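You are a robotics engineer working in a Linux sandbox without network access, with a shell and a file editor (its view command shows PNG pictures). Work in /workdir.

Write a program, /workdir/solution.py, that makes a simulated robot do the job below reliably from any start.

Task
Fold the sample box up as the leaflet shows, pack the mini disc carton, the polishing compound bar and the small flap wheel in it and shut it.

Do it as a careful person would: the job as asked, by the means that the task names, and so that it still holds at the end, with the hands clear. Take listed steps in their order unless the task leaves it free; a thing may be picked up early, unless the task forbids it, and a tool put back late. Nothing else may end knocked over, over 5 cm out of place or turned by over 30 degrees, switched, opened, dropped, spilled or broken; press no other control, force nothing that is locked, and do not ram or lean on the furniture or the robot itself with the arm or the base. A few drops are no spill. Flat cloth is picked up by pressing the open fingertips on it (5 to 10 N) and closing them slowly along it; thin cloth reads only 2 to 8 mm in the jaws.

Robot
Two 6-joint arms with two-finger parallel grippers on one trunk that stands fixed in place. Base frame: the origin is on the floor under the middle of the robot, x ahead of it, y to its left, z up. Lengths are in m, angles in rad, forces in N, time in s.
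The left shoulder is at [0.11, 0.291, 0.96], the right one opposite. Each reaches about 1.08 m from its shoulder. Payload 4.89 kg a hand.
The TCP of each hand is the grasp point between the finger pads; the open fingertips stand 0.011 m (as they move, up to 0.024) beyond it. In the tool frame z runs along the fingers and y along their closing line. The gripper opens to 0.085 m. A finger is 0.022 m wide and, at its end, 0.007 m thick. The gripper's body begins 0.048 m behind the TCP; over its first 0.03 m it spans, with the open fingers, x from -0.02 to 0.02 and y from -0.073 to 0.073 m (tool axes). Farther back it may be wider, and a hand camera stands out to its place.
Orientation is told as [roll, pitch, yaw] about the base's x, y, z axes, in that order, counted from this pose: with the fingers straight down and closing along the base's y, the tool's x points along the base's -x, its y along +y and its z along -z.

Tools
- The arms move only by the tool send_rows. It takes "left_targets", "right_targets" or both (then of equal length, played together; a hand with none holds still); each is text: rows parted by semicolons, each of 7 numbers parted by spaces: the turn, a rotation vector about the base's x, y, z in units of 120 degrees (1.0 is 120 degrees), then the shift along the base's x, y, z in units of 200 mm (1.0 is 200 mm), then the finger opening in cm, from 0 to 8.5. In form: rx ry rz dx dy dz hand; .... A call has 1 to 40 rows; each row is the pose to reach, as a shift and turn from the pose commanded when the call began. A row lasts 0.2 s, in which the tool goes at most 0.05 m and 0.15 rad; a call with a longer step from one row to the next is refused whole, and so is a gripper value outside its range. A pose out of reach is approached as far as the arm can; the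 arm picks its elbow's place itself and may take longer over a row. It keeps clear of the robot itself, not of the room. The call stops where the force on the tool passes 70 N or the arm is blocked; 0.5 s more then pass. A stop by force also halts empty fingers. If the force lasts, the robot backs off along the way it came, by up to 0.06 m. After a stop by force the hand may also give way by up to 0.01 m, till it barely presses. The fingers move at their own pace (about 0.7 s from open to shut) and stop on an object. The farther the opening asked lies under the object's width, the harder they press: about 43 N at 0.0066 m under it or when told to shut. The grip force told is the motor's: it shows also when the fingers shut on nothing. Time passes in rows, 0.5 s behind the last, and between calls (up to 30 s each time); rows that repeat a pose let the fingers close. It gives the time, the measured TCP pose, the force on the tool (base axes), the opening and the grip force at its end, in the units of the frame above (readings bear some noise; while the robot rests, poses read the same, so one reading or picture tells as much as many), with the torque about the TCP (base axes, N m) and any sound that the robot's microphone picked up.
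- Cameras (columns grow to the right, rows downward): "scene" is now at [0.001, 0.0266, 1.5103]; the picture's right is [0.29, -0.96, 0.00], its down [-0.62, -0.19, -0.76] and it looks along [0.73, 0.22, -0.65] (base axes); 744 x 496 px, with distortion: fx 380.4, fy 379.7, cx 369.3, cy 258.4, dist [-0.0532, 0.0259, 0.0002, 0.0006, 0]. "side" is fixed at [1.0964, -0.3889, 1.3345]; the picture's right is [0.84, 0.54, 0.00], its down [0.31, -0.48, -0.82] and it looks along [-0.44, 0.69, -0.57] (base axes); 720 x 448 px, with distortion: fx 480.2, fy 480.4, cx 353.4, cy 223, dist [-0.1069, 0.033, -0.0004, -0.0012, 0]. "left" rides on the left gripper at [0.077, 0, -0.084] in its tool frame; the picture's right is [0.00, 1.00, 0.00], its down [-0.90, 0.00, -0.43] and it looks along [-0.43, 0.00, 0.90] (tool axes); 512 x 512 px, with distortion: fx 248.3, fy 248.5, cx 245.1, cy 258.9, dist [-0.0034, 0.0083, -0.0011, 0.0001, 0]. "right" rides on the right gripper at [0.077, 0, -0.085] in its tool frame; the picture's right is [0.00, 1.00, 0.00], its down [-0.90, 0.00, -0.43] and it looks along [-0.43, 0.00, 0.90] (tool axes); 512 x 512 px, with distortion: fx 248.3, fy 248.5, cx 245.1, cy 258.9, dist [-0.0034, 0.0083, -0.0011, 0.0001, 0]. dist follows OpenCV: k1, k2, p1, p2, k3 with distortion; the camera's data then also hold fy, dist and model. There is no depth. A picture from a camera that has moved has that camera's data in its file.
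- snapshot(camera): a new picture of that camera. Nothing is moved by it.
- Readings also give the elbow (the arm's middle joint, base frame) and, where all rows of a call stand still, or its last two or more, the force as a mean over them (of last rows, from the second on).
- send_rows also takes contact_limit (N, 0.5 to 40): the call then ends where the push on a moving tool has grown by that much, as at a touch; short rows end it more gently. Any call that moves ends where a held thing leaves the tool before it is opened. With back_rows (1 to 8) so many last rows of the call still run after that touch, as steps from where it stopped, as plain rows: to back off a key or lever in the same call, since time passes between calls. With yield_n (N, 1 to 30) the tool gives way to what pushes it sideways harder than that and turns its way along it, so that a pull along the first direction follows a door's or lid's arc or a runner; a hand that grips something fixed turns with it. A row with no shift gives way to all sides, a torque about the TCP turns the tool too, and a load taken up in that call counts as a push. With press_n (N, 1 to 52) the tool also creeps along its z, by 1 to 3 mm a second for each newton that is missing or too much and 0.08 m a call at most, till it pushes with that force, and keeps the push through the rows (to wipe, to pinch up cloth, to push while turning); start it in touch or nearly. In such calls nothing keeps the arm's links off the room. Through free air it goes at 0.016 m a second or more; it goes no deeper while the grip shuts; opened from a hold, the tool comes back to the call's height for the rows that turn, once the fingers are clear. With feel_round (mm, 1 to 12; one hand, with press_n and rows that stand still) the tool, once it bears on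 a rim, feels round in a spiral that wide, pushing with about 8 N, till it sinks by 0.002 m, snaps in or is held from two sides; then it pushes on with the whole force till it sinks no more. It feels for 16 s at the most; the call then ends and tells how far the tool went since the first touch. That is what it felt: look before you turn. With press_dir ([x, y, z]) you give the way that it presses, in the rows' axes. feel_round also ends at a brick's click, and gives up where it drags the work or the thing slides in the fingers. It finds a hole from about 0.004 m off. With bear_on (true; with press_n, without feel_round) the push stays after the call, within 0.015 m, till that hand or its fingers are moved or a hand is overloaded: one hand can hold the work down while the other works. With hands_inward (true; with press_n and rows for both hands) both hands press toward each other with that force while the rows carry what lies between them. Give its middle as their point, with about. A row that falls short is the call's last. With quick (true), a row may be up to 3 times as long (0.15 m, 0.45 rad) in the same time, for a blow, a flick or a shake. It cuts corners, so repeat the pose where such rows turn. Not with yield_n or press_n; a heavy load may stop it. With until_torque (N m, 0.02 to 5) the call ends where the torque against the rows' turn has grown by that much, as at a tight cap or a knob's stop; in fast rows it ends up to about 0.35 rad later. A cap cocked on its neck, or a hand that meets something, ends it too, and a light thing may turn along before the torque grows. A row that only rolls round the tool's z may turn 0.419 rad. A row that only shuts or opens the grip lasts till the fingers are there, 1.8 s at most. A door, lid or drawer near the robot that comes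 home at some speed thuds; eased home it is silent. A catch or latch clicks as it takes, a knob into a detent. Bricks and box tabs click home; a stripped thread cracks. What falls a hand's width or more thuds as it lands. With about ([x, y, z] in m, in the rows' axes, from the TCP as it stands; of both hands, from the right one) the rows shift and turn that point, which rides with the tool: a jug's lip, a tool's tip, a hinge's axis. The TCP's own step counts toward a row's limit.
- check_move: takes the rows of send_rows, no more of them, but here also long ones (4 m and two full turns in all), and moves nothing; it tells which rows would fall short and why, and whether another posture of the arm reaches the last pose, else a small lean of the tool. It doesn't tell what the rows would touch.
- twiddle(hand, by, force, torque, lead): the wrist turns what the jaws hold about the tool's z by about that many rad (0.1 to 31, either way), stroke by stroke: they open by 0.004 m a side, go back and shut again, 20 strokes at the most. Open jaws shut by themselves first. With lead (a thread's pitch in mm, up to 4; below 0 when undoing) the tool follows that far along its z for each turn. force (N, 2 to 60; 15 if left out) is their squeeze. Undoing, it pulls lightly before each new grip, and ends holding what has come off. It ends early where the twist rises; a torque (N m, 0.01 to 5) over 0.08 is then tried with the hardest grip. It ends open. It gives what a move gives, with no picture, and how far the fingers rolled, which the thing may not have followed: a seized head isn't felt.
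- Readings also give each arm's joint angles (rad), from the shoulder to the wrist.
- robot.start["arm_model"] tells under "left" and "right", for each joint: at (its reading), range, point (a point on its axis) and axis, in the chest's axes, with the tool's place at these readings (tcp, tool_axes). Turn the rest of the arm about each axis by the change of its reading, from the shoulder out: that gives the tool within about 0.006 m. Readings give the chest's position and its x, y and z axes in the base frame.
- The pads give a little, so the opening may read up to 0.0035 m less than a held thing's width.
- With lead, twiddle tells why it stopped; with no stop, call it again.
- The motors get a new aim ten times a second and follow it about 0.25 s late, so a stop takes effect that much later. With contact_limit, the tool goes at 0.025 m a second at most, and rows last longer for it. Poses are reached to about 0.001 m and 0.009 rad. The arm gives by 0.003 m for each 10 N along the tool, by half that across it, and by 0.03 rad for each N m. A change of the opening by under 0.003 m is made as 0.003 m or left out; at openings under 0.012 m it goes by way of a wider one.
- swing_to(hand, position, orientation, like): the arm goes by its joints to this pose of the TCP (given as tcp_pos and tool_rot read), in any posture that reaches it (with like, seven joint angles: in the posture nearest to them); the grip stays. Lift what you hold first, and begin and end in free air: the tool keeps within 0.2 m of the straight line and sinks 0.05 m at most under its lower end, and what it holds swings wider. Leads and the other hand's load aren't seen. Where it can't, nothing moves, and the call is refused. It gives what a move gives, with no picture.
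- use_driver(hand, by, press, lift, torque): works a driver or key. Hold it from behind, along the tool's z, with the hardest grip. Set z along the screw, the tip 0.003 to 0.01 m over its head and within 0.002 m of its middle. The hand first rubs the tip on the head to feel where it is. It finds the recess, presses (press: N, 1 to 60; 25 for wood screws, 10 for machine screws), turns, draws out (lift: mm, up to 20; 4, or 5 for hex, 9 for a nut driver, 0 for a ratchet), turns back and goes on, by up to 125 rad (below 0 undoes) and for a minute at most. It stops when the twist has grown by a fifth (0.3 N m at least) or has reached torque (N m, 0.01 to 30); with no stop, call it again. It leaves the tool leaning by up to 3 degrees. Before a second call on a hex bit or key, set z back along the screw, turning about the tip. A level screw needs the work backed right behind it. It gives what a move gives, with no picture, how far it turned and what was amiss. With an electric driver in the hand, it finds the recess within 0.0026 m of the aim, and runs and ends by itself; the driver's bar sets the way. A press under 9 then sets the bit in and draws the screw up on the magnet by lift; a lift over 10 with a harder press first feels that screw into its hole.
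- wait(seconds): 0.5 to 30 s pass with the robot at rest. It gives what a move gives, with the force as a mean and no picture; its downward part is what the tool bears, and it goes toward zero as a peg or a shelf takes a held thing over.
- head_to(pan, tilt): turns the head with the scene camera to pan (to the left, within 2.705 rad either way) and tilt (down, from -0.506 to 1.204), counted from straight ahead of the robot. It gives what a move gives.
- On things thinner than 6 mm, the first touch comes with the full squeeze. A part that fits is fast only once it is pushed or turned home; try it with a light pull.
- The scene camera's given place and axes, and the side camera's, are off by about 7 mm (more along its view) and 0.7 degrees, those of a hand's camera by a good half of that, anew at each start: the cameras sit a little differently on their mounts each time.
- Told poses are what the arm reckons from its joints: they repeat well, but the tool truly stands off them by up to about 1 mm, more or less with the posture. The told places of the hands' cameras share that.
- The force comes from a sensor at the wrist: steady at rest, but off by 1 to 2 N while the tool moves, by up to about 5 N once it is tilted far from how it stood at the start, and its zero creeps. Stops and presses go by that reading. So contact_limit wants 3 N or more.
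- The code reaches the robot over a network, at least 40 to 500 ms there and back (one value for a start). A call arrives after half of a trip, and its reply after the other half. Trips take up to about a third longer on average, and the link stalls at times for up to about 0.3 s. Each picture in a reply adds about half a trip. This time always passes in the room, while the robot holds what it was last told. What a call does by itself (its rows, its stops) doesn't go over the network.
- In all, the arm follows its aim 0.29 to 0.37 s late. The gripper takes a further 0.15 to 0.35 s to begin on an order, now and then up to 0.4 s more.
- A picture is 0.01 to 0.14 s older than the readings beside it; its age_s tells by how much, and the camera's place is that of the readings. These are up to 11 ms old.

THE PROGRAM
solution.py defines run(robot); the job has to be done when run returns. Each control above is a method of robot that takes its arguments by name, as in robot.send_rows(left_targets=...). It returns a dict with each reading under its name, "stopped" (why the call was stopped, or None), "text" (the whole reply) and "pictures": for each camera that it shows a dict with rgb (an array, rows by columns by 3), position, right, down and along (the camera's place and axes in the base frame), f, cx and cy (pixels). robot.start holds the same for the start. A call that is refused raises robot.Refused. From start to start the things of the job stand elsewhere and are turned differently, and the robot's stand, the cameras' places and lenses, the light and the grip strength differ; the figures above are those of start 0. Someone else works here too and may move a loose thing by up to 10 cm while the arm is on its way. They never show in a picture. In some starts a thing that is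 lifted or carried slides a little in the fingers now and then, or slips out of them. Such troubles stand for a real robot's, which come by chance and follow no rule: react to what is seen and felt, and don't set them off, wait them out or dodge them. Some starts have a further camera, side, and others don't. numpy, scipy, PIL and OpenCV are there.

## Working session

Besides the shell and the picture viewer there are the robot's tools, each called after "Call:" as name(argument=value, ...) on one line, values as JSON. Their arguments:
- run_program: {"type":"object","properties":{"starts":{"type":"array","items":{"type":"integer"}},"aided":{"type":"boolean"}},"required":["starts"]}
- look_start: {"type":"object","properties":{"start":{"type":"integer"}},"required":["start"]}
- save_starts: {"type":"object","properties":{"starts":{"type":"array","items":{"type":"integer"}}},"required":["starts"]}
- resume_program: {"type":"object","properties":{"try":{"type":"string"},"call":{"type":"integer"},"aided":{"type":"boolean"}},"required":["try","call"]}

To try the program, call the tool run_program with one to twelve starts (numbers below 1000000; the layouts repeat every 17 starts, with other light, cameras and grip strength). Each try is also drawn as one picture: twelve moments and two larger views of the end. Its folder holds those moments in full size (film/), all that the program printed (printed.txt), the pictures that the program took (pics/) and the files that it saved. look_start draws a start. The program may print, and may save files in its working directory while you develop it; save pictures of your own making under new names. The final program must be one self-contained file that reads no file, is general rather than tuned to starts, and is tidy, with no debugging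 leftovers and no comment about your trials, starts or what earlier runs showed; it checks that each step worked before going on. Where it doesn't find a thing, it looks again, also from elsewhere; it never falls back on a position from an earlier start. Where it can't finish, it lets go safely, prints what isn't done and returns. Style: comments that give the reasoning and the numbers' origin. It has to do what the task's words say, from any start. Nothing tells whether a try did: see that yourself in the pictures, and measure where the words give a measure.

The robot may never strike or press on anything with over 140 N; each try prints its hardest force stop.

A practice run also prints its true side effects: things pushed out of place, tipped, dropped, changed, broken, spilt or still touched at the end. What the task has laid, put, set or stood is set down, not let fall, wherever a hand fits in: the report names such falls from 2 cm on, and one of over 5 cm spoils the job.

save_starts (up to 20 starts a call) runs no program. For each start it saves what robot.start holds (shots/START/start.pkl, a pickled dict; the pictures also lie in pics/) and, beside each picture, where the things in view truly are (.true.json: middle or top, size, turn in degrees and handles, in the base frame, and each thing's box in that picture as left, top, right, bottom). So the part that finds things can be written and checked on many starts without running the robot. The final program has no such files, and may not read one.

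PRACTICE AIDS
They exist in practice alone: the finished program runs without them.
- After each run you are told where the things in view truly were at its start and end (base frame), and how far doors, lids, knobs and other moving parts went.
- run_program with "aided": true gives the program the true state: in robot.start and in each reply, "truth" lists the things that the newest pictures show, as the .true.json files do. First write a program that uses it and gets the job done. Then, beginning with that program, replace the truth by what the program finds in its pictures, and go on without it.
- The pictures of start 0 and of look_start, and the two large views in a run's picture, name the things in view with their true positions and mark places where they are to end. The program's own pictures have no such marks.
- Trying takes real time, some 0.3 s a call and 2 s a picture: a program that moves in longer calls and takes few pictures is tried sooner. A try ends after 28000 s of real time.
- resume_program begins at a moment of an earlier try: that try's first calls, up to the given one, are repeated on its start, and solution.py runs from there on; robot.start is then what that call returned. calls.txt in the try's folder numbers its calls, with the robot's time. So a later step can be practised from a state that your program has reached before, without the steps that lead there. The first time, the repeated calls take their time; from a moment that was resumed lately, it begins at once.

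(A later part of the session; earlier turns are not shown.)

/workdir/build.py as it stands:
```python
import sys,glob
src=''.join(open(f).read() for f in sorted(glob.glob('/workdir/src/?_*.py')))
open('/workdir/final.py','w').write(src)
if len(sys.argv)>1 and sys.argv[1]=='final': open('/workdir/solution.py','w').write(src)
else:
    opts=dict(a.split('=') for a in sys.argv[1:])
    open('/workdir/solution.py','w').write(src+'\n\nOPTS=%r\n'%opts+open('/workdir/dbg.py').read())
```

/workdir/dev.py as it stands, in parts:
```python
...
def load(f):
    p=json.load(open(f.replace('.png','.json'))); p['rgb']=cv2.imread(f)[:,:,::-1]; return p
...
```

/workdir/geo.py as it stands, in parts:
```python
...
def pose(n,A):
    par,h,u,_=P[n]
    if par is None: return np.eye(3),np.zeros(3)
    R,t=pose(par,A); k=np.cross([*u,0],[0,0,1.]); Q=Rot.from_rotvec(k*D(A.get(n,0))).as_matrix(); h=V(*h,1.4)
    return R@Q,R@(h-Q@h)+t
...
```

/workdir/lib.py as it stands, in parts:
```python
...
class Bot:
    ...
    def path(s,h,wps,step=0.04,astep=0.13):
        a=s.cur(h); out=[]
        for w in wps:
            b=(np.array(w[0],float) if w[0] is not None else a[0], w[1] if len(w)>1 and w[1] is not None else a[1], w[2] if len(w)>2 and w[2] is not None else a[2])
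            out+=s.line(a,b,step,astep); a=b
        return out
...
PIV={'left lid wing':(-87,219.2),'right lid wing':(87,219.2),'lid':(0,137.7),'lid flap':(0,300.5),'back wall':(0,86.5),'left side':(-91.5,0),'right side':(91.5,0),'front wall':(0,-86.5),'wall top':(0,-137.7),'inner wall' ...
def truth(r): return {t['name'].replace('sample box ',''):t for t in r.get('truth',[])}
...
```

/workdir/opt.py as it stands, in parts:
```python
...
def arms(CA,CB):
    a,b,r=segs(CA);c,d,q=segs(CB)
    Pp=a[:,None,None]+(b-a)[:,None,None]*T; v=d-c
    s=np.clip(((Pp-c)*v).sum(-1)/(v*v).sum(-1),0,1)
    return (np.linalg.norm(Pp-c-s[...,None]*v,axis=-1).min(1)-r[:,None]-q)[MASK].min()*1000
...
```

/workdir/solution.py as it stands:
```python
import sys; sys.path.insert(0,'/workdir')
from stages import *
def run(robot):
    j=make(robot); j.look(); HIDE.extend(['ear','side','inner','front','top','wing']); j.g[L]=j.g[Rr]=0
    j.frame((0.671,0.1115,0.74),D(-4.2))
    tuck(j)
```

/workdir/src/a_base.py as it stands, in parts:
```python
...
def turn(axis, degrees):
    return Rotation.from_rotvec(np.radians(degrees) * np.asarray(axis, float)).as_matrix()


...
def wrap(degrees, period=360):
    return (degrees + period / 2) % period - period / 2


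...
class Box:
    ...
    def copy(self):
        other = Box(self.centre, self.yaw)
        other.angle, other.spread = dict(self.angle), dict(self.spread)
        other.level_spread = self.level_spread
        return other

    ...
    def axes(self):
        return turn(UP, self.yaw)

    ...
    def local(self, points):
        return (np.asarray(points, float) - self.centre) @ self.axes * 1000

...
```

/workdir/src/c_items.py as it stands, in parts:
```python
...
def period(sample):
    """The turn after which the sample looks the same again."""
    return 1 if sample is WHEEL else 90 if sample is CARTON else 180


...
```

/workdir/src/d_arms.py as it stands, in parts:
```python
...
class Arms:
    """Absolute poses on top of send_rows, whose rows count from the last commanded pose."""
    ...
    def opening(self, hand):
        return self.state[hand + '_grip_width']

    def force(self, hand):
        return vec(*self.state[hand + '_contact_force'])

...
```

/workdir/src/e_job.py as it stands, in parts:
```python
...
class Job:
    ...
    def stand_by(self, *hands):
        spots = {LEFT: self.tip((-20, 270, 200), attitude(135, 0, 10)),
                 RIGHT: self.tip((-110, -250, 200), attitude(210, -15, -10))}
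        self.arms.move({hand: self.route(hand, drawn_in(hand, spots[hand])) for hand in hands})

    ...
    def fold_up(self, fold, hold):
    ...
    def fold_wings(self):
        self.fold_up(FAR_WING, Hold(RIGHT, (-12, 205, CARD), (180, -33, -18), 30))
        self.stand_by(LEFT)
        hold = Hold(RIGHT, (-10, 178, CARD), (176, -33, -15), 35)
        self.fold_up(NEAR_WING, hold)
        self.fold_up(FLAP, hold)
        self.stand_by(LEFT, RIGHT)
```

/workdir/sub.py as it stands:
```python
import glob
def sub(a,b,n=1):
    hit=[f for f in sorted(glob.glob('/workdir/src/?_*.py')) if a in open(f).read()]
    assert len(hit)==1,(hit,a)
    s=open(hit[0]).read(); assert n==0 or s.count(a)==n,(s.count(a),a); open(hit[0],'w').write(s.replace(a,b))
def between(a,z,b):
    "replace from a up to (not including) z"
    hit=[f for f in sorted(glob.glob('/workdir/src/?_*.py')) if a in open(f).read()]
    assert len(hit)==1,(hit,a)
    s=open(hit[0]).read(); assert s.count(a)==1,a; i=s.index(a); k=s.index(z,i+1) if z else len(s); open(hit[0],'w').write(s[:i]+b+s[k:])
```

```bash
cd /workdir; cp -r src src_old1; python3 - <<'E'
from sub import *
between("NEAR_WING = Fold(","# The flap is left","NEAR_WING = Fold('near wing', RIGHT, 42, (225, 225), ((270, -20, 0), (270, -18, -8)), 12, 167, 97, 91)\n")
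between("    def fold_wings","\n\n    # ---- packing" if False else None,'''    def fold_wings(self):
        self.fold_up(NEAR_WING, Hold(LEFT, (48, 225, CARD), (70, 20, 22), 35))
        self.stand_by(RIGHT)
        self.stand_by(LEFT)
        hold = Hold(RIGHT, (-12, 205, CARD), (180, -30, -18), 30)
        self.fold_up(FAR_WING, hold)
        self.fold_up(FLAP, hold)
        self.stand_by(LEFT, RIGHT)
''')
E
(python3 dry.py 0 1 5 > v/d1.txt 2>&1 &  python3 dry.py 7 10 12 > v/d2.txt 2>&1; wait); cat v/d1.txt v/d2.txt | grep -v -e Warn -e arccos -e tuck_front; sed -n 60,200p geo.py
```

```text
start 0    mini disc ('left', 22, 0)    polishing ('left', 22, -5)    small fla ('right', 22, 0)
  fold_wings/fold_up near wing                              clear -0.046 upper-body
  fold_wings/fold_up/overfold near wing                     clear -0.030 upper-w1
  fold_wings/stand_by                                       clear -0.004 upper-w1
start 1    mini disc ('right', 15, 0)    polishing ('right', 15, 0)    small fla ('right', 15, 0)
start 5    mini disc ('right', 15, 0)    polishing ('right', 15, 0)    small fla ('right', 15, 0)
  fold_wings/fold_up near wing                              clear -0.023 elbow-body
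  fold_wings/stand_by                                       clear -0.003 elbow-body
start 7    mini disc ('right', 22, 0)    polishing None    polishing ('left', 15, 0)    small fla None    small fla ('left', 22, 0)
  fold_wings/fold_up near wing                              clear -0.031 upper-w2
  fold_wings/fold_up/overfold near wing                     clear -0.010 upper-w1
start 10    mini disc ('left', 15, 0)    polishing ('left', 15, 0)    small fla ('left', 22, 0)
  fold_wings/fold_up near wing                              clear -0.006 upper-w1
start 12    mini disc ('right', 15, 0)    polishing ('right', 22, 0)    small fla ('right', 15, 0)
  fold_wings/fold_up near wing                              clear -0.004 upper-w1
    def __init__(s,c,yaw): s.c=V(*c,0.74); s.B=rz(D(yaw))
    def w(s,p,R): return s.c+s.B@p/1000,s.B@R
LAY={'near':Lay((0.575+.103,0.12),0),'far':Lay((0.65+.103,0.12),0),'hard':Lay(V(0.06,-0.42)+rz(D(45))[:2,:2]@V(0.872+.103,0.22),45)}
def tcp(tip,O,g=0,back=0): return V(*tip)-O[:,2]*(reach(g/1000)*1000-back)
def armclear(lay,a,b):
    (ha,pa,Ra,ga),(hb,pb,Rb,gb)=a,b
    CA,ja=kin.capsules(ha,*lay.w(pa,Ra),ga/1000); CB,jb=kin.capsules(hb,*lay.w(pb,Rb),gb/1000)
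    d=min((kin.segd(a,b,c,d)-r1-r2,kin.NAMES[i],kin.NAMES[j]) for i,(a,b,r1) in enumerate(CA) for j,(c,d,r2) in enumerate(CB) if i>4 or j>4 or (i==3 and j==3))
    d1=dist(skin(pa,Ra,ga),pb,Rb,gb).min(); d2=dist(skin(pb,Rb,gb),pa,Ra,ga).min()
    return min((d[0]*1000,d[1]+'/'+d[2]),(min(d1,d2),'hands'))
def check(tag,worker,holder,skip=()):
    """worker: (hand,[(p,R,g,A)...]); holder (hand,p,R,g)"""
    h,W=worker; res=[]
    cw=min((lambda d,nm:(d.min(),BN[d.min(0).argmin()]+'/'+nm[d.min(1).argmin()]))(dist(c[0],p,R,g),c[1]) for p,R,g,A in W for c in [cloud(A,skip+('base',))])
    ch=min((lambda d,nm:(d.min(),BN[d.min(0).argmin()]+'/'+nm[d.min(1).argmin()]))(dist(c[0][c[0][:,2]>3],*holder[1:]),np.array(c[1])[c[0][:,2]>3]) for p,R,g,A in W for c in [cloud(A)] if (c[0][:,2]>3).any())
    low=min(skin(p,R,g)[240:,2].min() for p,R,g in [w[:3] for w in W]+[holder[1:]])
    s='%s work %.0f %s hold %.0f %s low %.0f'%(tag,*cw,*ch,low)
    for n,lay in LAY.items():
        a=min(armclear(lay,(h,p,R,g),holder) for p,R,g,A in W)
        J=[kin.ik(h,*lay.w(p,R)) for p,R,g,A in W]; j=kin.ik(holder[0],*lay.w(*holder[1:3]))
        s+='\n    %s arms %.0f %s slackW %.0f slackH %.0f q6 %.1f %.1f'%(n,*a,1000*min(k['slack'] for k in J),1000*j['slack'],max(abs(k['q6']) for k in J),abs(j['q6']))
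    print(s)
def arcpt(H,u,r,a):
    H=V(*H,1.4);u=V(*u,0); Z=V(0,0,1); a=D(a)
    v=H+(u*np.cos(a)+Z*np.sin(a))*r+(u*np.sin(a)-Z*np.cos(a))*14.4; v[2]=max(v[2],14)
    return v
def foldW(n,H,u,w,O,A,amax):
    W=[(tcp(V(*H,0)+V(*u,0)*(w+12),O),O,0,dict(A))]
    for a in(40,90,120,amax): W.append((tcp(arcpt(H,u,w-9,a),O,0,12.5),O,0,{**A,n:a}))
    return W
def earW(n,sx,sy,O,A,lean=0):
    k=V(sx*np.sin(D(lean)),0,np.cos(D(lean))); d=V(0,sy,0); nn=V(-sx*np.cos(D(lean)),0,np.sin(D(lean))); H=V(sx*91.5,sy*83,1.4); W=[]
    for a0 in(-25,45,90,120,150):
        a=D(a0); v=H+(d*np.cos(a)+nn*np.sin(a))*42+(d*np.sin(a)-nn*np.cos(a))*(14.4 if a0>0 else 30); v=v+k*(34-v[2])/k[2]
        W.append((tcp(v,O,0,12.5),O,0,{**A,n:a0}))
    return W
def holder(h,x,y,O): return (h,tcp((x,y,5),O),O,0)
```

```bash
cd /workdir; cp src_old1/* src/; rm -r src_old1; cat > dbg.py <<'E'
import sys,pickle,time,traceback,os
sys.path.insert(0,'/workdir')
import lib as _lib
def _n(name): return name.replace('near','left').replace('far','right').replace(' wing',' lid wing') if name!='flap' else 'lid flap'
class _Count:
    def __init__(s,r): s.r=r; s.start=r.start; s.Refused=r.Refused; s.calls=0; s.truth=_lib.truth(r.start); s.t=0; s.note=''; s.pic=None
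    def __getattr__(s,n):
        f=getattr(s.r,n)
        def g(**k):
            s.calls+=1; x=f(**k); s.truth=_lib.truth(x) or s.truth; s.t=x.get('t',s.t)
            st=x.get('stopped'); far=[q for q in x if 'out of reach' in q]
            if st and 'as was asked' not in st: _log('STOP',st[:160])
            if far: _log('SHORT',far[0][:30],str(x[far[0]])[:120])
            for l in x.get('text','').split('\n'):
                if l.startswith('heard'): _log(l[:80])
            if n=='snapshot': s.pic=x['pictures'][k['camera']]; s.pics.append(s.pic)
            return x
        return g
_J=None; _F=None; _DATA=[]
def _log(*a):
    print('#%d %.0fs'%(_J.robot.calls+int(OPTS.get('base',0)),_J.robot.t),*a,file=_F,flush=True)
def _true():
    T=_J.robot.truth
    if 'sample box' not in T: return None
    A=[(0,0)];B=[T['sample box']['centre'][:2]]
    for n,v in _lib.PIV.items():
        if n in T and (n in('back wall','left side','right side','front wall') or 'lid' in n and all(k in T and abs(T[k]['now'])<2 for k in('back wall','lid'))): A.append(v);B.append(T[n]['pivot'][:2])
    if len(A)<3: return None
    A=np.array(A)/1000;B=np.array(B);a=A-A.mean(0);b=B-B.mean(0)
    y=np.degrees(np.arctan2((a[:,0]*b[:,1]-a[:,1]*b[:,0]).sum(),(a*b).sum()))
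    box=Box(np.r_[B.mean(0)-turn(UP,y)[:2,:2]@A.mean(0),0.74],y)
    for n in HINGES: box.angle[n]=T[_n(n)]['now'] if _n(n) in T else np.nan
    return box
def _state():
    t=_true(); b=_J.box
    if not t or not b: return ''
    return 'err %s %.1f y%.1f | '%(np.round(t.local(b.centre),1).tolist(),wrap(b.yaw-t.yaw),wrap(t.yaw-_J.table.yaw))+' '.join('%s=%.0f'%(''.join(w[0] for w in n.split()) if ' ' in n else n,a) for n,a in t.angle.items() if abs(a)>1.5 and abs(a-_LAST.get(n,0))>1.5 and not _LAST.__setitem__(n,a))
_LAST={}
def _brief(x):
    if isinstance(x,(Sample,Fold)): return x.name
    if isinstance(x,Found): return 'F(%s %.0f %.2f)'%(np.round(_J.box.local(x.centre)[:2]).tolist(),wrap(x.yaw-_J.box.yaw),x.score)
    if isinstance(x,Grasp): return 'G(%s %s %.0f)'%(x.hand,x.lean,np.degrees(np.arcsin(x.pose.axes[2,1])))
    if isinstance(x,Hold): return '%s%s'%(x.hand[0],x.point[:2])
    if isinstance(x,(float,np.floating)): return '%.4g'%x
    return str(x) if isinstance(x,(str,int,bool,np.bool_)) else ''
def _wrap(name):
    f=getattr(Job,name)
    def g(s,*a,**k):
        before=s.box.copy() if s.box else None; s.robot.pics=getattr(s.robot,'pics',[]); n0=len(s.robot.pics); t0=time.process_time()
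        r=f(s,*a,**k); extra=''
        for p in s.robot.pics[n0:] if name in KEEP else ():
            t=_true()
            _DATA.append(dict(tag=name,args=[_brief(x) for x in a],call=s.robot.calls,pic={**p,'rgb':cv2.imencode('.png',np.ascontiguousarray(p['rgb']))[1]},box=before and dict(vars(before)),true=t and dict(vars(t)),mounts=dict(s.mounts),tints=dict(s.tints),things=s.robot.truth))
        if name=='spot' and r and a[1].name in s.robot.truth:
            t=s.robot.truth[a[1].name]; extra='d %s %.0f z%.3f tilt%s'%(np.round((r.centre-t['centre'])[:2]*1000).tolist(),wrap(r.yaw-t['yaw'],period(a[1])),t['centre'][2],t['tilt'])
        if name in('pick','put'): extra='w %s gf %s'%([s.arms.opening(h) for h in(LEFT,RIGHT)],[s.arms.state[h+'_gripper_force'] for h in(LEFT,RIGHT)])
        if name=='refine_table': extra='%.1f %.3f %.2f'%tuple(s.table)
        _log(name,*filter(None,map(_brief,a)),'->',_brief(r),extra,_state(),'cpu%.1f'%(time.process_time()-t0) if time.process_time()-t0>2.5 else '')
        return r
    setattr(Job,name,g)
KEEP=('look','measure','overview','calibrate','spot','survey','find_blank')
for _name in KEEP+('refine_table','drag','touch','lift_edge','overfold','raise_front','tuck_front','pick','put','rake','raise_lid','tuck_lid'):
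    if hasattr(Job,_name): _wrap(_name)
_w=Arms.wait
def _wait(s,t):
    _w(s,t); _log('  dwell',[np.round(s.force(h)@_J.box.axes).tolist() for h in(LEFT,RIGHT)],_state())
Arms.wait=_wait
_run=run
def run(robot):
    global _J,_F,STEPS
    _F=open('log.txt','w'); robot=_Count(robot); robot.pics=[]; first=int(OPTS.get('first',0))
    init=Job.__init__
    def make(s,r):
        global _J
        _J=s; init(s,r)
        if 'load' in OPTS:
            d=pickle.load(open('/workdir/runs/%s/state%d.pkl'%(OPTS['load'],first),'rb'))
            s.box=Box((0,0,0),0); vars(s.box).update(d['box']); s.table=Table(*d['table']); s.mounts=d['mounts']; s.tints=d['tints']
            for h in s.arms.aim: s.arms.aim[h]=s.arms.aim[h]._replace(grip=0.0)
    Job.__init__=make
    def stage(k,f):
        def g(job):
            if k: pickle.dump(dict(box=dict(vars(job.box)),table=tuple(job.table),mounts=job.mounts,tints=job.tints),open('state%d.pkl'%k,'wb'))
            _log('== STEP',k,f.__name__); getattr(job,STEPNAMES[k])()
        return g
    STEPS=[(w,stage(k,f)) for k,(w,f) in enumerate(STEPS)][first:int(OPTS.get('last',99))+1]
    try: _run(robot)
    except Exception: traceback.print_exc(file=_F); traceback.print_exc(limit=-2)
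    _LAST.clear(); _log('END',_state()); _F.close(); pickle.dump(_DATA,open('data.pkl','wb'))
STEPNAMES=[{'g':'find_blank'}.get(f.__name__,f.__name__) for _,f in STEPS]
E
python3 build.py; python3 -c "import solution"
```

```text
(no output)
```

Call:
run_program(starts=[13,6], aided=true)

```text
start 13: the program ran to its end; ended at 661 s after 289 calls; force stops 0; side effects: sample discs was dropped, not set down; mini disc carton was let fall 5 cm into its place; picture: runs/049_start13/film.png
truly, at the start (base frame, m): sample box middle [0.73, -0.069, 0.741], turned -3.0 degrees; mini disc carton middle [0.683, -0.404, 0.75], turned 58.0 degrees; sample box inside top [0.73, -0.067, 0.743], turned -3.0 degrees; polishing compound bar middle [0.845, -0.463, 0.75], turned -105.0 degrees; small flap wheel middle [0.89, -0.325, 0.75], turned -159.0 degrees; sample box left back ear middle [0.619, 0.048, 0.741], turned to 0.0 degrees (shut 90.0, open 0.0); sample box left lid wing middle [0.635, 0.159, 0.741], turned to 0.0 degrees (shut 90.0, open 0.0); sample box back wall middle [0.736, 0.043, 0.741], turned to -0.0 degrees (shut 90.0, open 0.0); sample box lid middle [0.741, 0.15, 0.741], turned to 0.0 degrees (shut 90.0, open 0.0); sample box left side middle [0.613, -0.063, 0.741], turned to 0.0 degrees (shut 90.0, open 0.0); sample box right back ear middle [0.853, 0.037, 0.741], turned to 0.0 degrees (shut 90.0, open 0.0); sample box lid flap middle [0.747, 0.252, 0.741], turned to 0.0 degrees (shut 90.0, open 0.0); sample box right lid wing middle [0.848, 0.148, 0.741], turned to 0.0 degrees (shut 90.0, open 0.0); sample box left front ear middle [0.608, -0.176, 0.741], turned to -0.0 degrees (shut 90.0, open 0.0); sample box right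 side middle [0.847, -0.075, 0.741], turned to 0.0 degrees (shut 90.0, open 0.0); sample box front wall middle [0.725, -0.181, 0.741], turned to -0.0 degrees (shut 90.0, open 0.0)
truly, at the end (base frame, m): sample box middle [0.645, 0.223, 0.741], turned 0.0 degrees; mini disc carton middle [0.697, 0.074, 0.767], turned 90.0 degrees; sample box inside top [0.645, 0.225, 0.743], turned 0.0 degrees; polishing compound bar middle [0.845, -0.463, 0.75], turned -105.0 degrees; small flap wheel middle [0.89, -0.325, 0.75], turned -159.0 degrees; sample box left lid wing middle [0.538, 0.446, 0.742], turned to 0.5 degrees (shut 90.0, open 0.0); sample box left back ear middle [0.582, 0.306, 0.767], turned to 91.4 degrees (shut 90.0, open 0.0); sample box lid flap middle [0.645, 0.531, 0.761], turned to 68.7 degrees (shut 90.0, open 0.0); sample box lid middle [0.645, 0.442, 0.741], turned to -0.0 degrees (shut 90.0, open 0.0); sample box back wall middle [0.645, 0.335, 0.741], turned to 0.0 degrees (shut 90.0, open 0.0); sample box left side middle [0.554, 0.223, 0.767], turned to 90.7 degrees (shut 90.0, open 0.0); sample box right lid wing middle [0.729, 0.446, 0.761], turned to 98.0 degrees (shut 90.0, open 0.0); sample box right back ear middle [0.707, 0.307, 0.767], turned to 89.1 degrees (shut 90.0, open 0.0); sample box left front ear middle [0.583, 0.139, 0.767], turned to 88.3 degrees (shut 90.0, open 0.0); sample box right side middle [0.736, 0.223, 0.767], turned to 90.7 degrees (shut 90.0, open 0.0); sample box inner wall middle [0.645, 0.124, 0.798], turned to 44.1 degrees (shut 90.0, open 0.0)
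truly, parts that move: sample box left back ear turns from 90 (shut) to 0 (open) degrees: 0 at the start, -68.6 to 155 on the way, 91.4 at the end; sample box left lid wing turns from 90 (shut) to 0 (open) degrees: 0 at the start, 0 to 0.7 on the way, 0.5 at the end; sample box back wall turns from 90 (shut) to 0 (open) degrees: -0 at the start, -2.1 to 0.6 on the way, 0 at the end; sample box lid turns from 90 (shut) to 0 (open) degrees: 0 at the start, -0.7 to 0.1 on the way, -0 at the end; sample box left side turns from 90 (shut) to 0 (open) degrees: 0 at the start, 0 to 157.8 on the way, 90.7 at the end; sample box right back ear turns from 90 (shut) to 0 (open) degrees: 0 at the start, -68.3 to 150.9 on the way, 89.1 at the end; sample box lid flap turns from 90 (shut) to 0 (open) degrees: 0 at the start, 0 to 117.6 on the way, 68.7 at the end; sample box right lid wing turns from 90 (shut) to 0 (open) degrees: 0 at the start, 0 to 164.6 on the way, 98 at the end
Stopped: the mini disc carton could not be packed.
Not done: packing the samples, shutting the lid.

start 6: the program ran to its end; ended at 757 s after 315 calls; force stops 0; side effects: none; picture: runs/049_start6/film.png
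truly, at the start (base frame, m): sample box middle [0.77, -0.118, 0.741], turned -32.0 degrees; mini disc carton middle [0.689, -0.394, 0.75], turned 140.0 degrees; sample box inside top [0.771, -0.117, 0.743], turned -32.0 degrees; polishing compound bar middle [0.809, -0.462, 0.75], turned 177.0 degrees; small flap wheel middle [0.982, -0.4, 0.75], turned 98.0 degrees; sample box left side middle [0.67, -0.057, 0.741], turned to 0.0 degrees (shut 90.0, open 0.0); sample box left back ear middle [0.729, 0.038, 0.741], turned to 0.0 degrees (shut 90.0, open 0.0); sample box inner wall middle [0.681, -0.263, 0.741], turned to -0.0 degrees (shut 90.0, open 0.0); sample box left front ear middle [0.611, -0.153, 0.741], turned to -0.0 degrees (shut 90.0, open 0.0); sample box wall top middle [0.696, -0.239, 0.741], turned to -0.0 degrees (shut 90.0, open 0.0); sample box front wall middle [0.711, -0.214, 0.741], turned to -0.0 degrees (shut 90.0, open 0.0); sample box left lid wing middle [0.796, 0.127, 0.741], turned to 0.0 degrees (shut 90.0, open 0.0); sample box back wall middle [0.829, -0.023, 0.741], turned to -0.0 degrees (shut 90.0, open 0.0); sample box right front ear middle [0.81, -0.276, 0.741], turned to -0.0 degrees (shut 90.0, open 0.0)
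truly, at the end (base frame, m): sample box middle [0.711, 0.132, 0.741], turned -5.0 degrees; mini disc carton middle [0.748, 0.114, 0.753], turned 174.0 degrees; sample box inside top [0.711, 0.134, 0.743], turned -5.0 degrees; polishing compound bar middle [0.719, 0.183, 0.753], turned 175.0 degrees; small flap wheel middle [0.681, 0.12, 0.753], turned 92.0 degrees; sample box left lid wing middle [0.614, 0.245, 0.863], turned to -4.9 degrees (shut 90.0, open 0.0); sample box lid flap middle [0.718, 0.21, 0.959], turned to 3.5 degrees (shut 90.0, open 0.0); sample box lid middle [0.72, 0.234, 0.86], turned to 53.9 degrees (shut 90.0, open 0.0); sample box left back ear middle [0.655, 0.221, 0.768], turned to 90.5 degrees (shut 90.0, open 0.0); sample box back wall middle [0.721, 0.235, 0.761], turned to 49.0 degrees (shut 90.0, open 0.0); sample box left side middle [0.619, 0.141, 0.767], turned to 88.9 degrees (shut 90.0, open 0.0); sample box right lid wing middle [0.803, 0.206, 0.858], turned to 96.4 degrees (shut 90.0, open 0.0)
truly, parts that move: sample box left side turns from 90 (shut) to 0 (open) degrees: 0 at the start, -1.1 to 158.2 on the way, 88.9 at the end; sample box left back ear turns from 90 (shut) to 0 (open) degrees: 0 at the start, -69.9 to 152.4 on the way, 90.5 at the end; sample box inner wall turns from 90 (shut) to 0 (open) degrees: -0 at the start, -0 to 91.3 on the way, 45.9 at the end; sample box left front ear turns from 90 (shut) to 0 (open) degrees: -0 at the start, -69.9 to 148.6 on the way, 88 at the end; sample box wall top turns from 90 (shut) to 0 (open) degrees: -0 at the start, -0 to 97.7 on the way, 57.3 at the end; sample box front wall turns from 90 (shut) to 0 (open) degrees: -0 at the start, -0.1 to 90.7 on the way, 39.7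 at the end; sample box left lid wing turns from 90 (shut) to 0 (open) degrees: 0 at the start, -10.7 to 0.9 on the way, -4.9 at the end; sample box back wall turns from 90 (shut) to 0 (open) degrees: -0 at the start, -0.1 to 90.5 on the way, 49 at the end
The box is folded, packed and shut.
```

```bash
cd /workdir; cut -c1-170 runs/049_start13/log.txt
```

```text
#0 0s == STEP 0 find_blank
#1 0s find_blank ->   err [13.4, 6.0, 0.0] 0.2 y-2.9 |  
#1 0s == STEP 1 place_blank
#4 5s overview ->   err [5.5, -1.9, 0.0] 0.5 y-2.8 |  
#4 5s refine_table ->  0.0 0.575 0.55 err [5.5, -1.9, 0.0] 0.5 y-2.8 |  
#9 17s touch left 0.021 -> -0.0007007  err [5.5, -2.0, 0.0] 0.4 y-2.8 |  
#11 22s touch right 0.0039 -> 5.107e-05  err [5.6, -2.0, -0.7] 0.4 y-2.8 |  
#16 36s drag 0.286 ->   err [-19.8, 33.4, -0.7] 0.5 y-0.2 |  
#18 38s overview ->   err [6.7, -1.6, -0.7] 0.6 y-0.3 |  
#18 38s refine_table ->  0.0 0.575 0.55 err [6.7, -1.6, -0.7] 0.6 y-0.3 |  
#20 44s touch left 0.0039 -> 0  err [6.7, -1.6, -0.7] 0.6 y-0.3 |  
#22 49s touch right 0.0039 -> 0.0003511  err [6.1, -1.8, -0.7] 0.5 y-0.2 |  
#27 59s drag -0.04117 ->   err [0.3, 1.2, -0.7] 0.1 y-0.2 |  
#29 61s overview ->   err [4.7, -2.2, -0.7] 0.5 y-0.2 |  
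#29 61s refine_table ->  0.0 0.575 0.55 err [4.7, -2.2, -0.7] 0.5 y-0.2 |  
#44 97s calibrate -> True  err [-0.1, -0.2, -0.7] 0.1 y-0.2 |  
#44 97s == STEP 2 fold_sides
#46 103s touch left -> 7.305e-05  err [-0.1, -0.2, -0.7] 0.2 y-0.3 |  
#49 110s look right ->   err [-0.7, -2.2, -0.7] -0.2 y-0.2 |  
#54 120s lift_edge right 51.5 12 5 ->   err [-4.5, -2.2, -0.7] -0.0 y-0.3 | ns=22 
#57 134s   dwell [[6.0, -2.0, 36.0], [-8.0, -0.0, 7.0]] err [-6.6, -3.0, -0.7] 0.1 y-0.4 | ns=158 nfe=-69 nbe=-69
#59 138s overfold right 51.5 15 167 ->   err [-6.6, -3.0, -0.7] 0.1 y-0.4 | ns=93 nfe=-38 nbe=-38 
#60 139s measure right near side -> 93  err [-6.6, -3.0, -0.7] 0.1 y-0.4 |  
#65 154s touch right -> 0.0001684  err [-4.5, -3.2, -0.7] -0.0 y-0.3 |  
#68 160s look left ->   err [0.4, -0.5, -0.7] 0.1 y-0.5 |  
#73 170s lift_edge left 51.5 16 0 ->   err [0.4, -1.2, -0.7] -0.1 y-0.3 | fs=22 
#76 186s   dwell [[8.0, 1.0, 7.0], [-6.0, -4.0, 36.0]] err [1.4, -1.8, -0.7] -0.5 y0.2 | fs=158 ffe=-68 fbe=-68
#78 190s overfold left 51.5 15 162 ->   err [1.3, -1.8, -0.7] -0.5 y0.1 | fs=93 ffe=-37 fbe=-37 
#79 192s measure left far side -> 92  err [1.2, -2.0, -0.7] -0.4 y-0.0 |  
#80 195s == STEP 3 fold_ears
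#83 201s touch right -> 0.0004439  err [1.2, -1.4, -0.7] -0.5 y0.2 |  
#86 207s look left ->   err [1.1, -0.4, -0.7] 0.1 y0.0 |  
#89 222s   dwell [[0.0, 0.0, 1.0], [-2.0, -3.0, 25.0]] err [1.5, -1.4, -0.7] -0.4 y0.5 | fs=88 fbe=151
#92 227s measure left far back ear -> 88  err [1.3, -1.4, -0.7] -0.4 y0.5 | fbe=90 
#94 230s look left ->   err [-0.1, -1.1, -0.7] 0.3 y0.5 |  
#97 246s   dwell [[-1.0, -1.0, 1.0], [-2.0, -3.0, 25.0]] err [-0.3, -1.5, -0.7] 0.2 y0.7 | fs=85 ffe=147
#100 252s measure left far front ear -> 88  err [-0.3, -1.5, -0.7] 0.2 y0.7 | ffe=87 
#104 262s touch right -> -0.0008381  err [-0.1, -1.2, -0.7] 0.3 y0.5 |  
#107 268s look left ->   err [-1.9, -0.6, -0.7] 0.2 y0.5 |  
#110 283s   dwell [[1.0, 0.0, 1.0], [-1.0, -2.0, 25.0]] err [-3.4, -0.0, -0.7] 0.7 y0.0 | ns=87 nbe=155
#113 288s measure left near back ear -> 88  err [-3.6, -0.0, -0.7] 0.8 y-0.2 | nbe=92 
#117 298s touch left -> -0.0003322  err [-3.1, 0.0, -0.7] 0.9 y-0.2 |  
#120 304s look right ->   err [-1.4, 1.1, -0.7] 0.1 y-0.2 |  
#123 319s   dwell [[-5.0, -1.0, 34.0], [1.0, 0.0, 1.0]] err [-1.6, 1.3, -0.7] 0.2 y-0.3 | nfe=149
#126 324s measure right near front ear -> 88  err [-1.6, 1.3, -0.7] 0.2 y-0.3 | ns=84 nfe=88 
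#126 324s == STEP 4 fold_front
#129 330s touch left -> -0.0004322  err [-1.4, 1.0, -0.7] 0.2 y-0.3 |  
#132 335s look right ->   err [-0.9, -0.6, -0.7] 0.1 y-0.3 |  
#137 345s lift_edge right 53 14 0 ->   err [-1.6, -1.5, -0.7] 0.3 y-0.4 | wt=3 iw=13 
#145 366s   dwell [[-3.0, 0.0, 33.0], [1.0, 2.0, 11.0]] err [-1.9, -1.8, -0.7] 0.4 y-0.5 | fw=90 wt=98 iw=31 ns=90 nfe=90 fs=90 ffe=90
#146 368s raise_front ->   err [-2.0, -1.8, -0.7] 0.5 y-0.6 | fw=52 wt=57 iw=16 nfe=88 ffe=88 
#148 372s look right ->   err [-0.6, -1.0, -0.7] 0.3 y-0.6 |  
#159 394s tuck_front ->   err [-1.1, 4.3, -0.7] 0.5 y-0.8 | iw=44 
#159 394s measure right front wall -> 90  err [-1.1, 4.3, -0.7] 0.5 y-0.8 |  
#164 402s touch right -> 0.001508  err [-1.3, 4.1, -0.7] 0.5 y-0.9 | fw=47 wt=68 iw=53 
#168 412s == STEP 5 fold_wings
#170 418s touch right -> -9.972e-05  err [0.4, 2.1, -0.7] 0.5 y-0.8 |  
#173 424s look left ->   err [2.6, -0.2, -0.7] 0.2 y-0.9 |  
#178 435s lift_edge left 42 16 0 ->   err [2.9, -1.0, -0.7] 0.1 y-0.7 | fw=22 
#181 449s   dwell [[3.0, -1.0, 4.0], [-8.0, -6.0, 30.0]] err [3.6, -1.7, -0.7] -0.2 y-0.4 | fw=165
#183 454s overfold left 42 15 167 ->   err [3.6, -1.7, -0.7] -0.2 y-0.4 | fw=98 
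#184 455s measure left far wing -> 98  err [3.6, -1.7, -0.7] -0.2 y-0.4 |  
#188 464s touch right -> -5.642e-05  err [3.4, -1.1, -0.7] -0.2 y-0.5 |  
#191 469s look left ->   err [-2.0, 0.5, -0.7] -0.2 y-0.4 |  
#195 486s   dwell [[0.0, -1.0, 1.0], [1.0, -5.0, 34.0]] err [-0.8, -0.1, -0.7] 1.0 y-1.5 | 
#197 490s overfold left 42 15 167 ->   err [-0.9, -0.2, -0.7] 0.9 y-1.5 |  
#198 492s measure left near wing -> 97  err [-0.9, -0.2, -0.7] 0.9 y-1.5 |  
#200 496s look left ->   err [-0.4, 1.7, -0.7] 0.2 y-1.5 |  
#205 506s lift_edge left 42.5 16 0 ->   err [0.2, 1.8, -0.7] 0.3 y-1.6 | flap=23 
#208 520s   dwell [[1.0, 3.0, 1.0], [1.0, -5.0, 34.0]] err [0.2, 1.8, -0.7] 0.3 y-1.6 | flap=118
#210 523s overfold left 42.5 15 122 ->   err [0.2, 1.8, -0.7] 0.3 y-1.6 | flap=69 
#211 525s measure left flap -> 69  err [0.2, 1.8, -0.7] 0.3 y-1.6 |  
#213 531s == STEP 6 pack
#216 536s survey mini disc carton -> F([30.0, -537.0] 61 0.88)  err [1.2, 2.6, -0.7] 0.1 y-1.4 | wt=58 iw=44 
#219 541s spot right mini disc carton 0.14 -> F([32.0, -536.0] 58 0.89) d [1.0, 1.0] -1 z0.750 tilt0 err [1.2, 2.6, -0.7] 0.1 y-1.4 |  
#221 543s spot right mini disc carton 0.14 -> F([31.0, -534.0] 61 0.90) d [0.0, 3.0] 2 z0.750 tilt0 err [1.2, 2.6, -0.7] 0.1 y-1.4 |  
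#224 550s pick mini disc carton -> G(right 15 0) w [0.0, 0.0552] gf [20.0, 24.3] err [1.2, 2.6, -0.7] 0.1 y-1.4 |  
#231 564s STOP stopped in row 3 (right hand): the held thing left the tool; the commanded pose is now the measured one
#232 564s spot right mini disc carton 0.1 -> F([24.0, -94.0] 73 0.75) d [-0.0, -2.0] -1 z0.750 tilt0 err [19.5, -73.4, -0.7] -0.7 y-0.6 | fw=50 
#232 564s put mini disc carton G(right 15 0) ->  w [0.0, 0.0641] gf [20.1, 0.1] err [19.5, -73.4, -0.7] -0.7 y-0.6 |  
#235 568s spot right mini disc carton 0.14 -> F([25.0, -91.0] 73 0.84) d [0.0, 1.0] -1 z0.750 tilt0 err [19.5, -73.4, -0.7] -0.6 y-0.7 |  
#237 570s spot right mini disc carton 0.14 -> F([24.0, -91.0] 73 0.88) d [-1.0, 2.0] -1 z0.750 tilt0 err [19.5, -73.4, -0.7] -0.7 y-0.6 |  
#240 578s pick mini disc carton -> G(right 15 0) w [0.0, 0.0552] gf [20.2, 24.2] err [19.7, -87.6, -0.7] -1.3 y-0.1 | fw=41 
#247 590s STOP stopped in row 3 (right hand): the held thing left the tool; the commanded pose is now the measured one
#248 590s spot right mini disc carton 0.1 ->   err [19.1, -88.8, -0.7] -1.3 y0.0 | fw=46 
#248 590s put mini disc carton G(right 15 0) ->  w [0.0, 0.0608] gf [20.0, 0.1] err [19.1, -88.8, -0.7] -1.3 y0.0 |  
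#253 598s survey mini disc carton -> F([44.0, -46.0] 79 0.78)  err [18.9, -89.0, -0.7] -1.3 y0.0 |  
#256 603s spot right mini disc carton 0.14 ->   err [19.1, -88.7, -0.7] -1.4 y0.1 |  
#256 603s pick mini disc carton ->  w [0.0, 0.0773] gf [20.0, 0.0] err [19.1, -88.7, -0.7] -1.4 y0.1 |  
#261 611s survey mini disc carton -> F([44.0, -44.0] 79 0.78)  err [18.9, -89.0, -0.7] -1.3 y0.0 |  
#264 616s spot right mini disc carton 0.14 ->   err [19.1, -88.7, -0.7] -1.4 y0.1 |  
#264 616s pick mini disc carton ->  w [0.0, 0.0767] gf [19.6, 0.1] err [19.1, -88.7, -0.7] -1.4 y0.1 |  
#269 624s survey mini disc carton -> F([44.0, -46.0] 79 0.78)  err [18.9, -89.0, -0.7] -1.3 y0.0 |  
#272 629s spot right mini disc carton 0.14 ->   err [19.1, -88.7, -0.7] -1.4 y0.1 |  
#272 629s pick mini disc carton ->  w [0.0, 0.0776] gf [20.1, 0.1] err [19.1, -88.7, -0.7] -1.4 y0.1 |  
#277 638s survey mini disc carton -> F([44.0, -46.0] 79 0.78)  err [18.9, -89.0, -0.7] -1.3 y0.0 |  
#280 643s spot right mini disc carton 0.14 ->   err [19.1, -88.7, -0.7] -1.4 y0.1 |  
#280 643s pick mini disc carton ->  w [0.0, 0.0767] gf [20.2, 0.0] err [19.1, -88.7, -0.7] -1.4 y0.1 |  
#285 651s survey mini disc carton -> F([44.0, -46.0] 79 0.78)  err [18.9, -89.0, -0.7] -1.3 y0.0 |  
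#288 656s spot right mini disc carton 0.14 ->   err [19.1, -88.7, -0.7] -1.4 y0.1 |  
#288 656s pick mini disc carton ->  w [0.0, 0.0773] gf [20.1, 0.1] err [19.1, -88.7, -0.7] -1.4 y0.1 |  
#289 661s END err [19.1, -89.0, -0.7] -1.3 y-0.0 | iw=44 flap=69 ns=91 nfe=88 nbe=91 fs=91 fbe=89 fw=98
```

```bash
cd /workdir; ls -l --time-style=full-iso runs/049_start13 runs/049_start6 | cut -c30-; python3 - <<'E'
import pickle
D=pickle.load(open('runs/049_start13/data.pkl','rb'))
for d in D:
    if 165<d['call']<205: print(d['call'],{k:round(v) for k,v in d['box']['angle'].items() if 'wing' in k or k=='flap'},d['box']['spread']['near wing'])
E
grep -n "WING\b" src/e_job.py; cat runs/034_start13/solution.py runs/034_start13/printed.txt | cut -c1-150; grep -E "#(1[2-9]|2[0-9]|3[0-9]). " runs/049_start6/log.txt | cut -c1-150 | sed -n '/STEP 4/,$p' | grep -v -e '^#... ...s look' -e measure
```

```text
6108 1970-01-01 00:00:00.000000000 +0000 calls.txt
7441 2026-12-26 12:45:22.212788226 +0000 data.pkl
4096 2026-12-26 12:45:45.236787192 +0000 film
7524 1970-01-01 00:00:00.000000000 +0000 film.png
8525 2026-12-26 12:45:22.188788227 +0000 log.txt
4096 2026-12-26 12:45:16.388788487 +0000 pics
 100 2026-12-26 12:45:16.596788478 +0000 printed.txt
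0315 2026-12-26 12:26:00.999962087 +0000 solution.py
1210 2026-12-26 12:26:04.348208500 +0000 state1.pkl
1283 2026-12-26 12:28:48.041354850 +0000 state2.pkl
1259 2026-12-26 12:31:42.371203170 +0000 state3.pkl
1231 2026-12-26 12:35:33.025534822 +0000 state4.pkl
1113 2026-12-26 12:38:13.827616562 +0000 state5.pkl
1189 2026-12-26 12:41:59.696286219 +0000 state6.pkl



6679 1970-01-01 00:00:00.000000000 +0000 calls.txt
3566 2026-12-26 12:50:20.128774847 +0000 data.pkl
4096 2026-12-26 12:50:46.536773661 +0000 film
5570 1970-01-01 00:00:00.000000000 +0000 film.png
8177 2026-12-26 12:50:20.096774848 +0000 log.txt
4096 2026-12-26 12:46:36.826316561 +0000 pics
  36 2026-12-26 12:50:15.732775044 +0000 printed.txt
0315 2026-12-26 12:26:00.824327595 +0000 solution.py
1210 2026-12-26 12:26:04.442517088 +0000 state1.pkl
1283 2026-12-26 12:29:06.587428841 +0000 state2.pkl
1259 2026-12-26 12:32:10.337301084 +0000 state3.pkl
1231 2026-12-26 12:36:28.470916883 +0000 state4.pkl
1113 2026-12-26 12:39:29.620804060 +0000 state5.pkl
1189 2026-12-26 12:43:30.000793265 +0000 state6.pkl
1189 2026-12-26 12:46:40.976784689 +0000 state7.pkl
173 {'flap': 0, 'near wing': 90, 'far wing': 0} 1
191 {'flap': 0, 'near wing': 90, 'far wing': 98} 1
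200 {'flap': 0, 'near wing': 97, 'far wing': 99} 4
16:FAR_WING = Fold('far wing', LEFT, 42, (235, 235), ((90, 0, 0), (90, 5, 12)), 16, 167, 98, 91)
17:NEAR_WING = Fold('near wing', LEFT, 42, (258, 252), ((90, -10, 0), (90, -16, 24)), 12, 167, 97, 91)
308:                overhangs = {NEAR_SIDE.name: 5, NEAR_WING.name: 2}.get(name, 0)
436:        self.fold_up(FAR_WING, Hold(RIGHT, (-12, 205, CARD), (180, -33, -18), 30))
439:        self.fold_up(NEAR_WING, hold)
import sys; sys.path.insert(0,'/workdir')
from stages import *
def run(robot):
    j=make(robot); j.look(); HIDE.extend(['back ear','right']); h=Rr; j.g[h]=0
    O2=orient(270,-15,8)
    T=lambda y,z: j.corner((0,y,z),O2,-1)
    j.up(h,120); j.go(h,T(-125,120),T(-125,85))
    for w in((-110,72),(-95,63),(-82,57),(-70,48),(-60,37),(-54,27),(-54,17),(-58,9),(-63,6),(-68,7),(-73,8),(-78,9),(-83,10),(-86,10)):
        j.go(h,T(*w),step=0.004); j.rep(h,str(w)+str([k for k in j.last if 'sound' in k or 'mic' in k]))
    j.snap('side')
    j.go(h,T(-60,20),T(-50,80),step=0.01); j.rep(h,'off'); j.snap('side')
#4 (-110, 72)[] e [-0.   0.3  0.2] F [ 0.1 -0.6  1.1] [0.696, 0.109]  -3.0 fw=52 iw=34 lfe=88 ls=90 wt=58 
#5 (-95, 63)[] e [-0.3  0.2  0.8] F [ 0.9 -1.2  1.3] [0.696, 0.109]  -3.0 fw=58 iw=36 lfe=88 ls=90 wt=66 
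#6 (-82, 57)[] e [-0.1 -0.2  0.3] F [ 0.2 -1.3  1.4] [0.696, 0.109]  -3.0 fw=68 iw=38 lfe=89 ls=90 wt=70 
#7 (-70, 48)[] e [ 0.3 -0.7  1.5] F [ 0.7 -2.3  3.5] [0.696, 0.109]  -3.0 fw=70 iw=41 lfe=89 ls=90 wt=74 
#8 (-60, 37)[] e [ 0.7 -1.1  7.8] F [ 0.1 -6.2 15.2] [0.696, 0.11]  -3.0 fw=72 iw=56 lfe=92 ls=91 wt=63 
#9 (-54, 27)[] e [ 1.3  0.1 12.5] F [-0.7 -5.5 23.4] [0.696, 0.11]  -3.0 fw=77 iw=64 lfe=97 ls=92 wt=58 
#10 (-54, 17)[] e [1.2 2.7 9.9] F [ 1.4  2.7 19.1] [0.696, 0.11]  -3.0 fw=87 iw=94 lfe=97 ls=92 wt=39 
#11 (-58, 9)[] e [-0.   0.3  0.7] F [0.4 0.9 1.3] [0.696, 0.11]  -3.0 fw=88 iw=83 lfe=90 ls=92 wt=72 
#12 (-63, 6)[] e [-0.3  0.2  0.2] F [0.1 2.4 0.6] [0.696, 0.11]  -3.0 fw=88 iw=84 lfe=90 ls=92 wt=77 
#13 (-68, 7)[] e [ 0.4  0.7 -0.1] F [ 0.2  2.9 -0.6] [0.696, 0.11]  -3.0 fw=89 iw=86 lfe=90 ls=92 wt=81 
#14 (-73, 8)[] e [-0.1  3.4  0.1] F [ 1.4 12.   0.5] [0.696, 0.11]  -3.0 fw=89 iw=90 lfe=90 ls=92 wt=78 
#15 (-78, 9)[] e [-0.3  5.1  0.5] F [ 1.2 14.7 -1.7] [0.696, 0.11]  -3.0 fw=89 iw=99 lfe=90 ls=92 wt=73 
#16 (-83, 10)[] e [-0.7  5.6  0.9] F [ 2.  14.4 -1.3] [0.696, 0.109]  -3.0 fw=90 iw=109 lfe=90 ls=92 wt=70 
#17 (-86, 10)[] e [-0.6  7.   0.9] F [ 2.7 18.4 -1.7] [0.696, 0.109]  -3.0 fw=90 iw=109 lfe=90 ls=92 wt=71 
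#19 off e [0.1 0.3 0.3] F [ 0.1 -0.8 -0.1] [0.696, 0.109]  -3.0 fw=90 iw=100 lfe=90 ls=92 wt=79 
#126 333s == STEP 4 fold_front
#129 339s touch left -> -0.0001322  err [-0.4, -1.1, -2.0] 0.1 y-3.3 |  
#137 354s lift_edge right 53 14 0 ->   err [-0.0, -3.7, -2.0] -0.4 y-3.3 | wt=2 iw=15 
#145 375s   dwell [[-5.0, 2.0, 33.0], [-1.0, 3.0, 12.0]] err [-0.3, -3.6, -2.0] -0.3 y-3.5 | fw=89 wt=97 iw=33 ns=90 nfe=90 fs=90
#146 378s raise_front ->   err [-0.3, -3.6, -2.0] -0.3 y-3.5 | fw=50 wt=57 iw=18 nfe=88 
#159 404s tuck_front ->   err [0.7, 4.8, -2.0] 0.4 y-3.9 | iw=46 ffe=89 
#164 413s touch right -> 0.001808  err [0.7, 4.3, -2.0] 0.3 y-3.8 | fw=46 wt=66 iw=55 
#168 423s == STEP 5 fold_wings
#170 429s touch right -> -0.0001997  err [1.8, 2.5, -2.0] 0.3 y-3.8 | ffe=91 
#178 446s lift_edge left 42 16 0 ->   err [6.3, 0.9, -2.0] 0.2 y-3.6 | fw=22 
#181 461s   dwell [[2.0, -1.0, 3.0], [-9.0, -2.0, 30.0]] err [6.1, 0.3, -2.0] -0.1 y-3.4 | fw=163
#183 466s overfold left 42 15 167 ->   err [6.1, 0.3, -2.0] -0.1 y-3.4 | fw=97 
#188 476s touch right -> -0.0001564  err [6.2, 1.0, -2.0] -0.0 y-3.5 |  
#195 499s   dwell [[-2.0, 0.0, 1.0], [6.0, -4.0, 35.0]] err [5.3, 2.5, -2.0] 3.1 y-6.6 | 
#197 503s overfold left 42 15 167 ->   err [5.4, 2.6, -2.0] 3.0 y-6.6 |  
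#205 519s lift_edge left 42.5 16 0 ->   err [3.4, 3.6, -2.0] 0.6 y-6.6 | flap=24 
#208 533s   dwell [[-2.0, 2.0, 0.0], [4.0, -4.0, 35.0]] err [3.5, 3.6, -2.0] 0.6 y-6.6 | flap=115
#210 537s overfold left 42.5 15 122 ->   err [3.5, 3.6, -2.0] 0.6 y-6.6 | flap=67 
#213 545s == STEP 6 pack
#216 550s survey mini disc carton -> F([26.0, -525.0] 57 0.89)  err [5.8, 3.9, -2.0] 0.2 y-6.3 | wt=57 iw=46 
#219 555s spot right mini disc carton 0.14 -> F([24.0, -526.0] 57 0.90) d [-1.0, -2.0] 1 z0.750 tilt0 err [5.8, 3.9, -2.0] 0.2 y-6.3 |  
#221 557s spot right mini disc carton 0.14 -> F([24.0, -526.0] 57 0.91) d [-1.0, -2.0] 1 z0.750 tilt0 err [5.8, 3.9, -2.0] 0.2 y-6.3 |  
#224 564s pick mini disc carton -> G(right 15 0) w [0.0, 0.0551] gf [32.5, 38.6] err [5.8, 3.9, -2.0] 0.2 y-6.3 |  
#234 582s spot right mini disc carton 0.1 ->   err [5.5, 4.5, -2.0] 0.4 y-6.5 | fw=43 
#234 582s put mini disc carton G(right 15 0) ->  w [0.0, 0.0629] gf [32.7, 0.1] err [5.5, 4.5, -2.0] 0.4 y-6.5 |  
#239 590s survey mini disc carton -> F([36.0, -16.0] 90 0.87)  err [5.5, 4.6, -2.0] 0.4 y-6.5 |  
#242 596s spot right polishing compound bar 0.14 -> F([153.0, -582.0] -177 0.91) d [2.0, -2.0] 0 z0.750 tilt0 err [5.5, 4.2, -2.0] 0.2 y-6.2 |  
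#244 599s spot right polishing compound bar 0.14 -> F([153.0, -582.0] -177 0.90) d [2.0, -2.0] 0 z0.750 tilt0 err [5.5, 4.2, -2.0] 0.2 y-6.2 |  
#247 606s pick polishing compound bar -> G(right 15 0) w [0.0, 0.0359] gf [31.8, 38.8] err [5.5, 4.2, -2.0] 0.2 y-6.2 |  
#256 623s spot right polishing compound bar 0.1 -> F([-7.0, 44.0] 180 0.70) d [-6.0, -2.0] 0 z0.753 tilt0 err [5.7, 4.4, -2.0] 0.3 y-6.3 | fw=51 
#256 623s put polishing compound bar G(right 15 0) ->  w [0.0, 0.0439] gf [31.6, 0.0] err [5.7, 4.4, -2.0] 0.3 y-6.3 |  
#259 630s spot right small flap wheel 0.14 -> F([318.0, -504.0] 6 0.91) d [1.0, -2.0] 0 z0.750 tilt0 err [5.7, 4.1, -2.0] 0.2 y-6.2 |  
#261 632s spot right small flap wheel 0.14 -> F([318.0, -504.0] 6 0.92) d [1.0, -2.0] 0 z0.750 tilt0 err [5.7, 4.1, -2.0] 0.2 y-6.2 |  
#264 640s pick small flap wheel -> G(right 15 0) w [0.0, 0.0497] gf [31.9, 38.8] err [5.7, 4.1, -2.0] 0.2 y-6.2 |  
#273 656s spot right small flap wheel 0.1 ->   err [5.7, 4.4, -2.0] 0.3 y-6.3 | fw=44 wt=55 
#273 656s put small flap wheel G(right 15 0) ->  w [0.0, 0.0585] gf [32.0, 0.1] err [5.7, 4.4, -2.0] 0.3 y-6.3 |  
#278 665s survey small flap wheel -> F([-32.0, -18.0] 6 0.72)  err [5.5, 4.4, -2.0] 0.4 y-6.5 |  
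#279 668s == STEP 7 shut
#281 674s touch right -> -0.003966  err [5.7, 4.3, -2.0] 0.2 y-6.3 | fw=40 wt=69 iw=55 
#287 690s   dwell [[2.0, -2.0, -2.0], [-3.0, -5.0, 24.0]] err [5.0, 0.8, -2.0] 0.2 y-6.2 | fw=32 wt=79 iw=48 lid=17 ffe=87
#290 697s raise_lid ->   err [4.9, -0.0, -2.0] -0.0 y-6.0 | fw=30 wt=81 iw=46 lid=4 
#310 745s   dwell [[-4.0, -0.0, 1.0], [-2.0, 0.0, 8.0]] err [4.1, -1.7, -2.0] -0.2 y-5.8 | wt=69 iw=58 bw=88 lid=91 flap=-18 nfe=92
#314 754s tuck_lid ->   err [4.1, -1.7, -2.0] -0.3 y-5.8 | fw=40 wt=57 iw=46 bw=49 lid=54 flap=4 nfe=88 nw=-5 
#315 757s END err [4.1, -1.8, -2.0] -0.3 y-5.8 | bw=49 lid=54 flap=4 ns=89 nbe=90 nw=-5 fw=96
```

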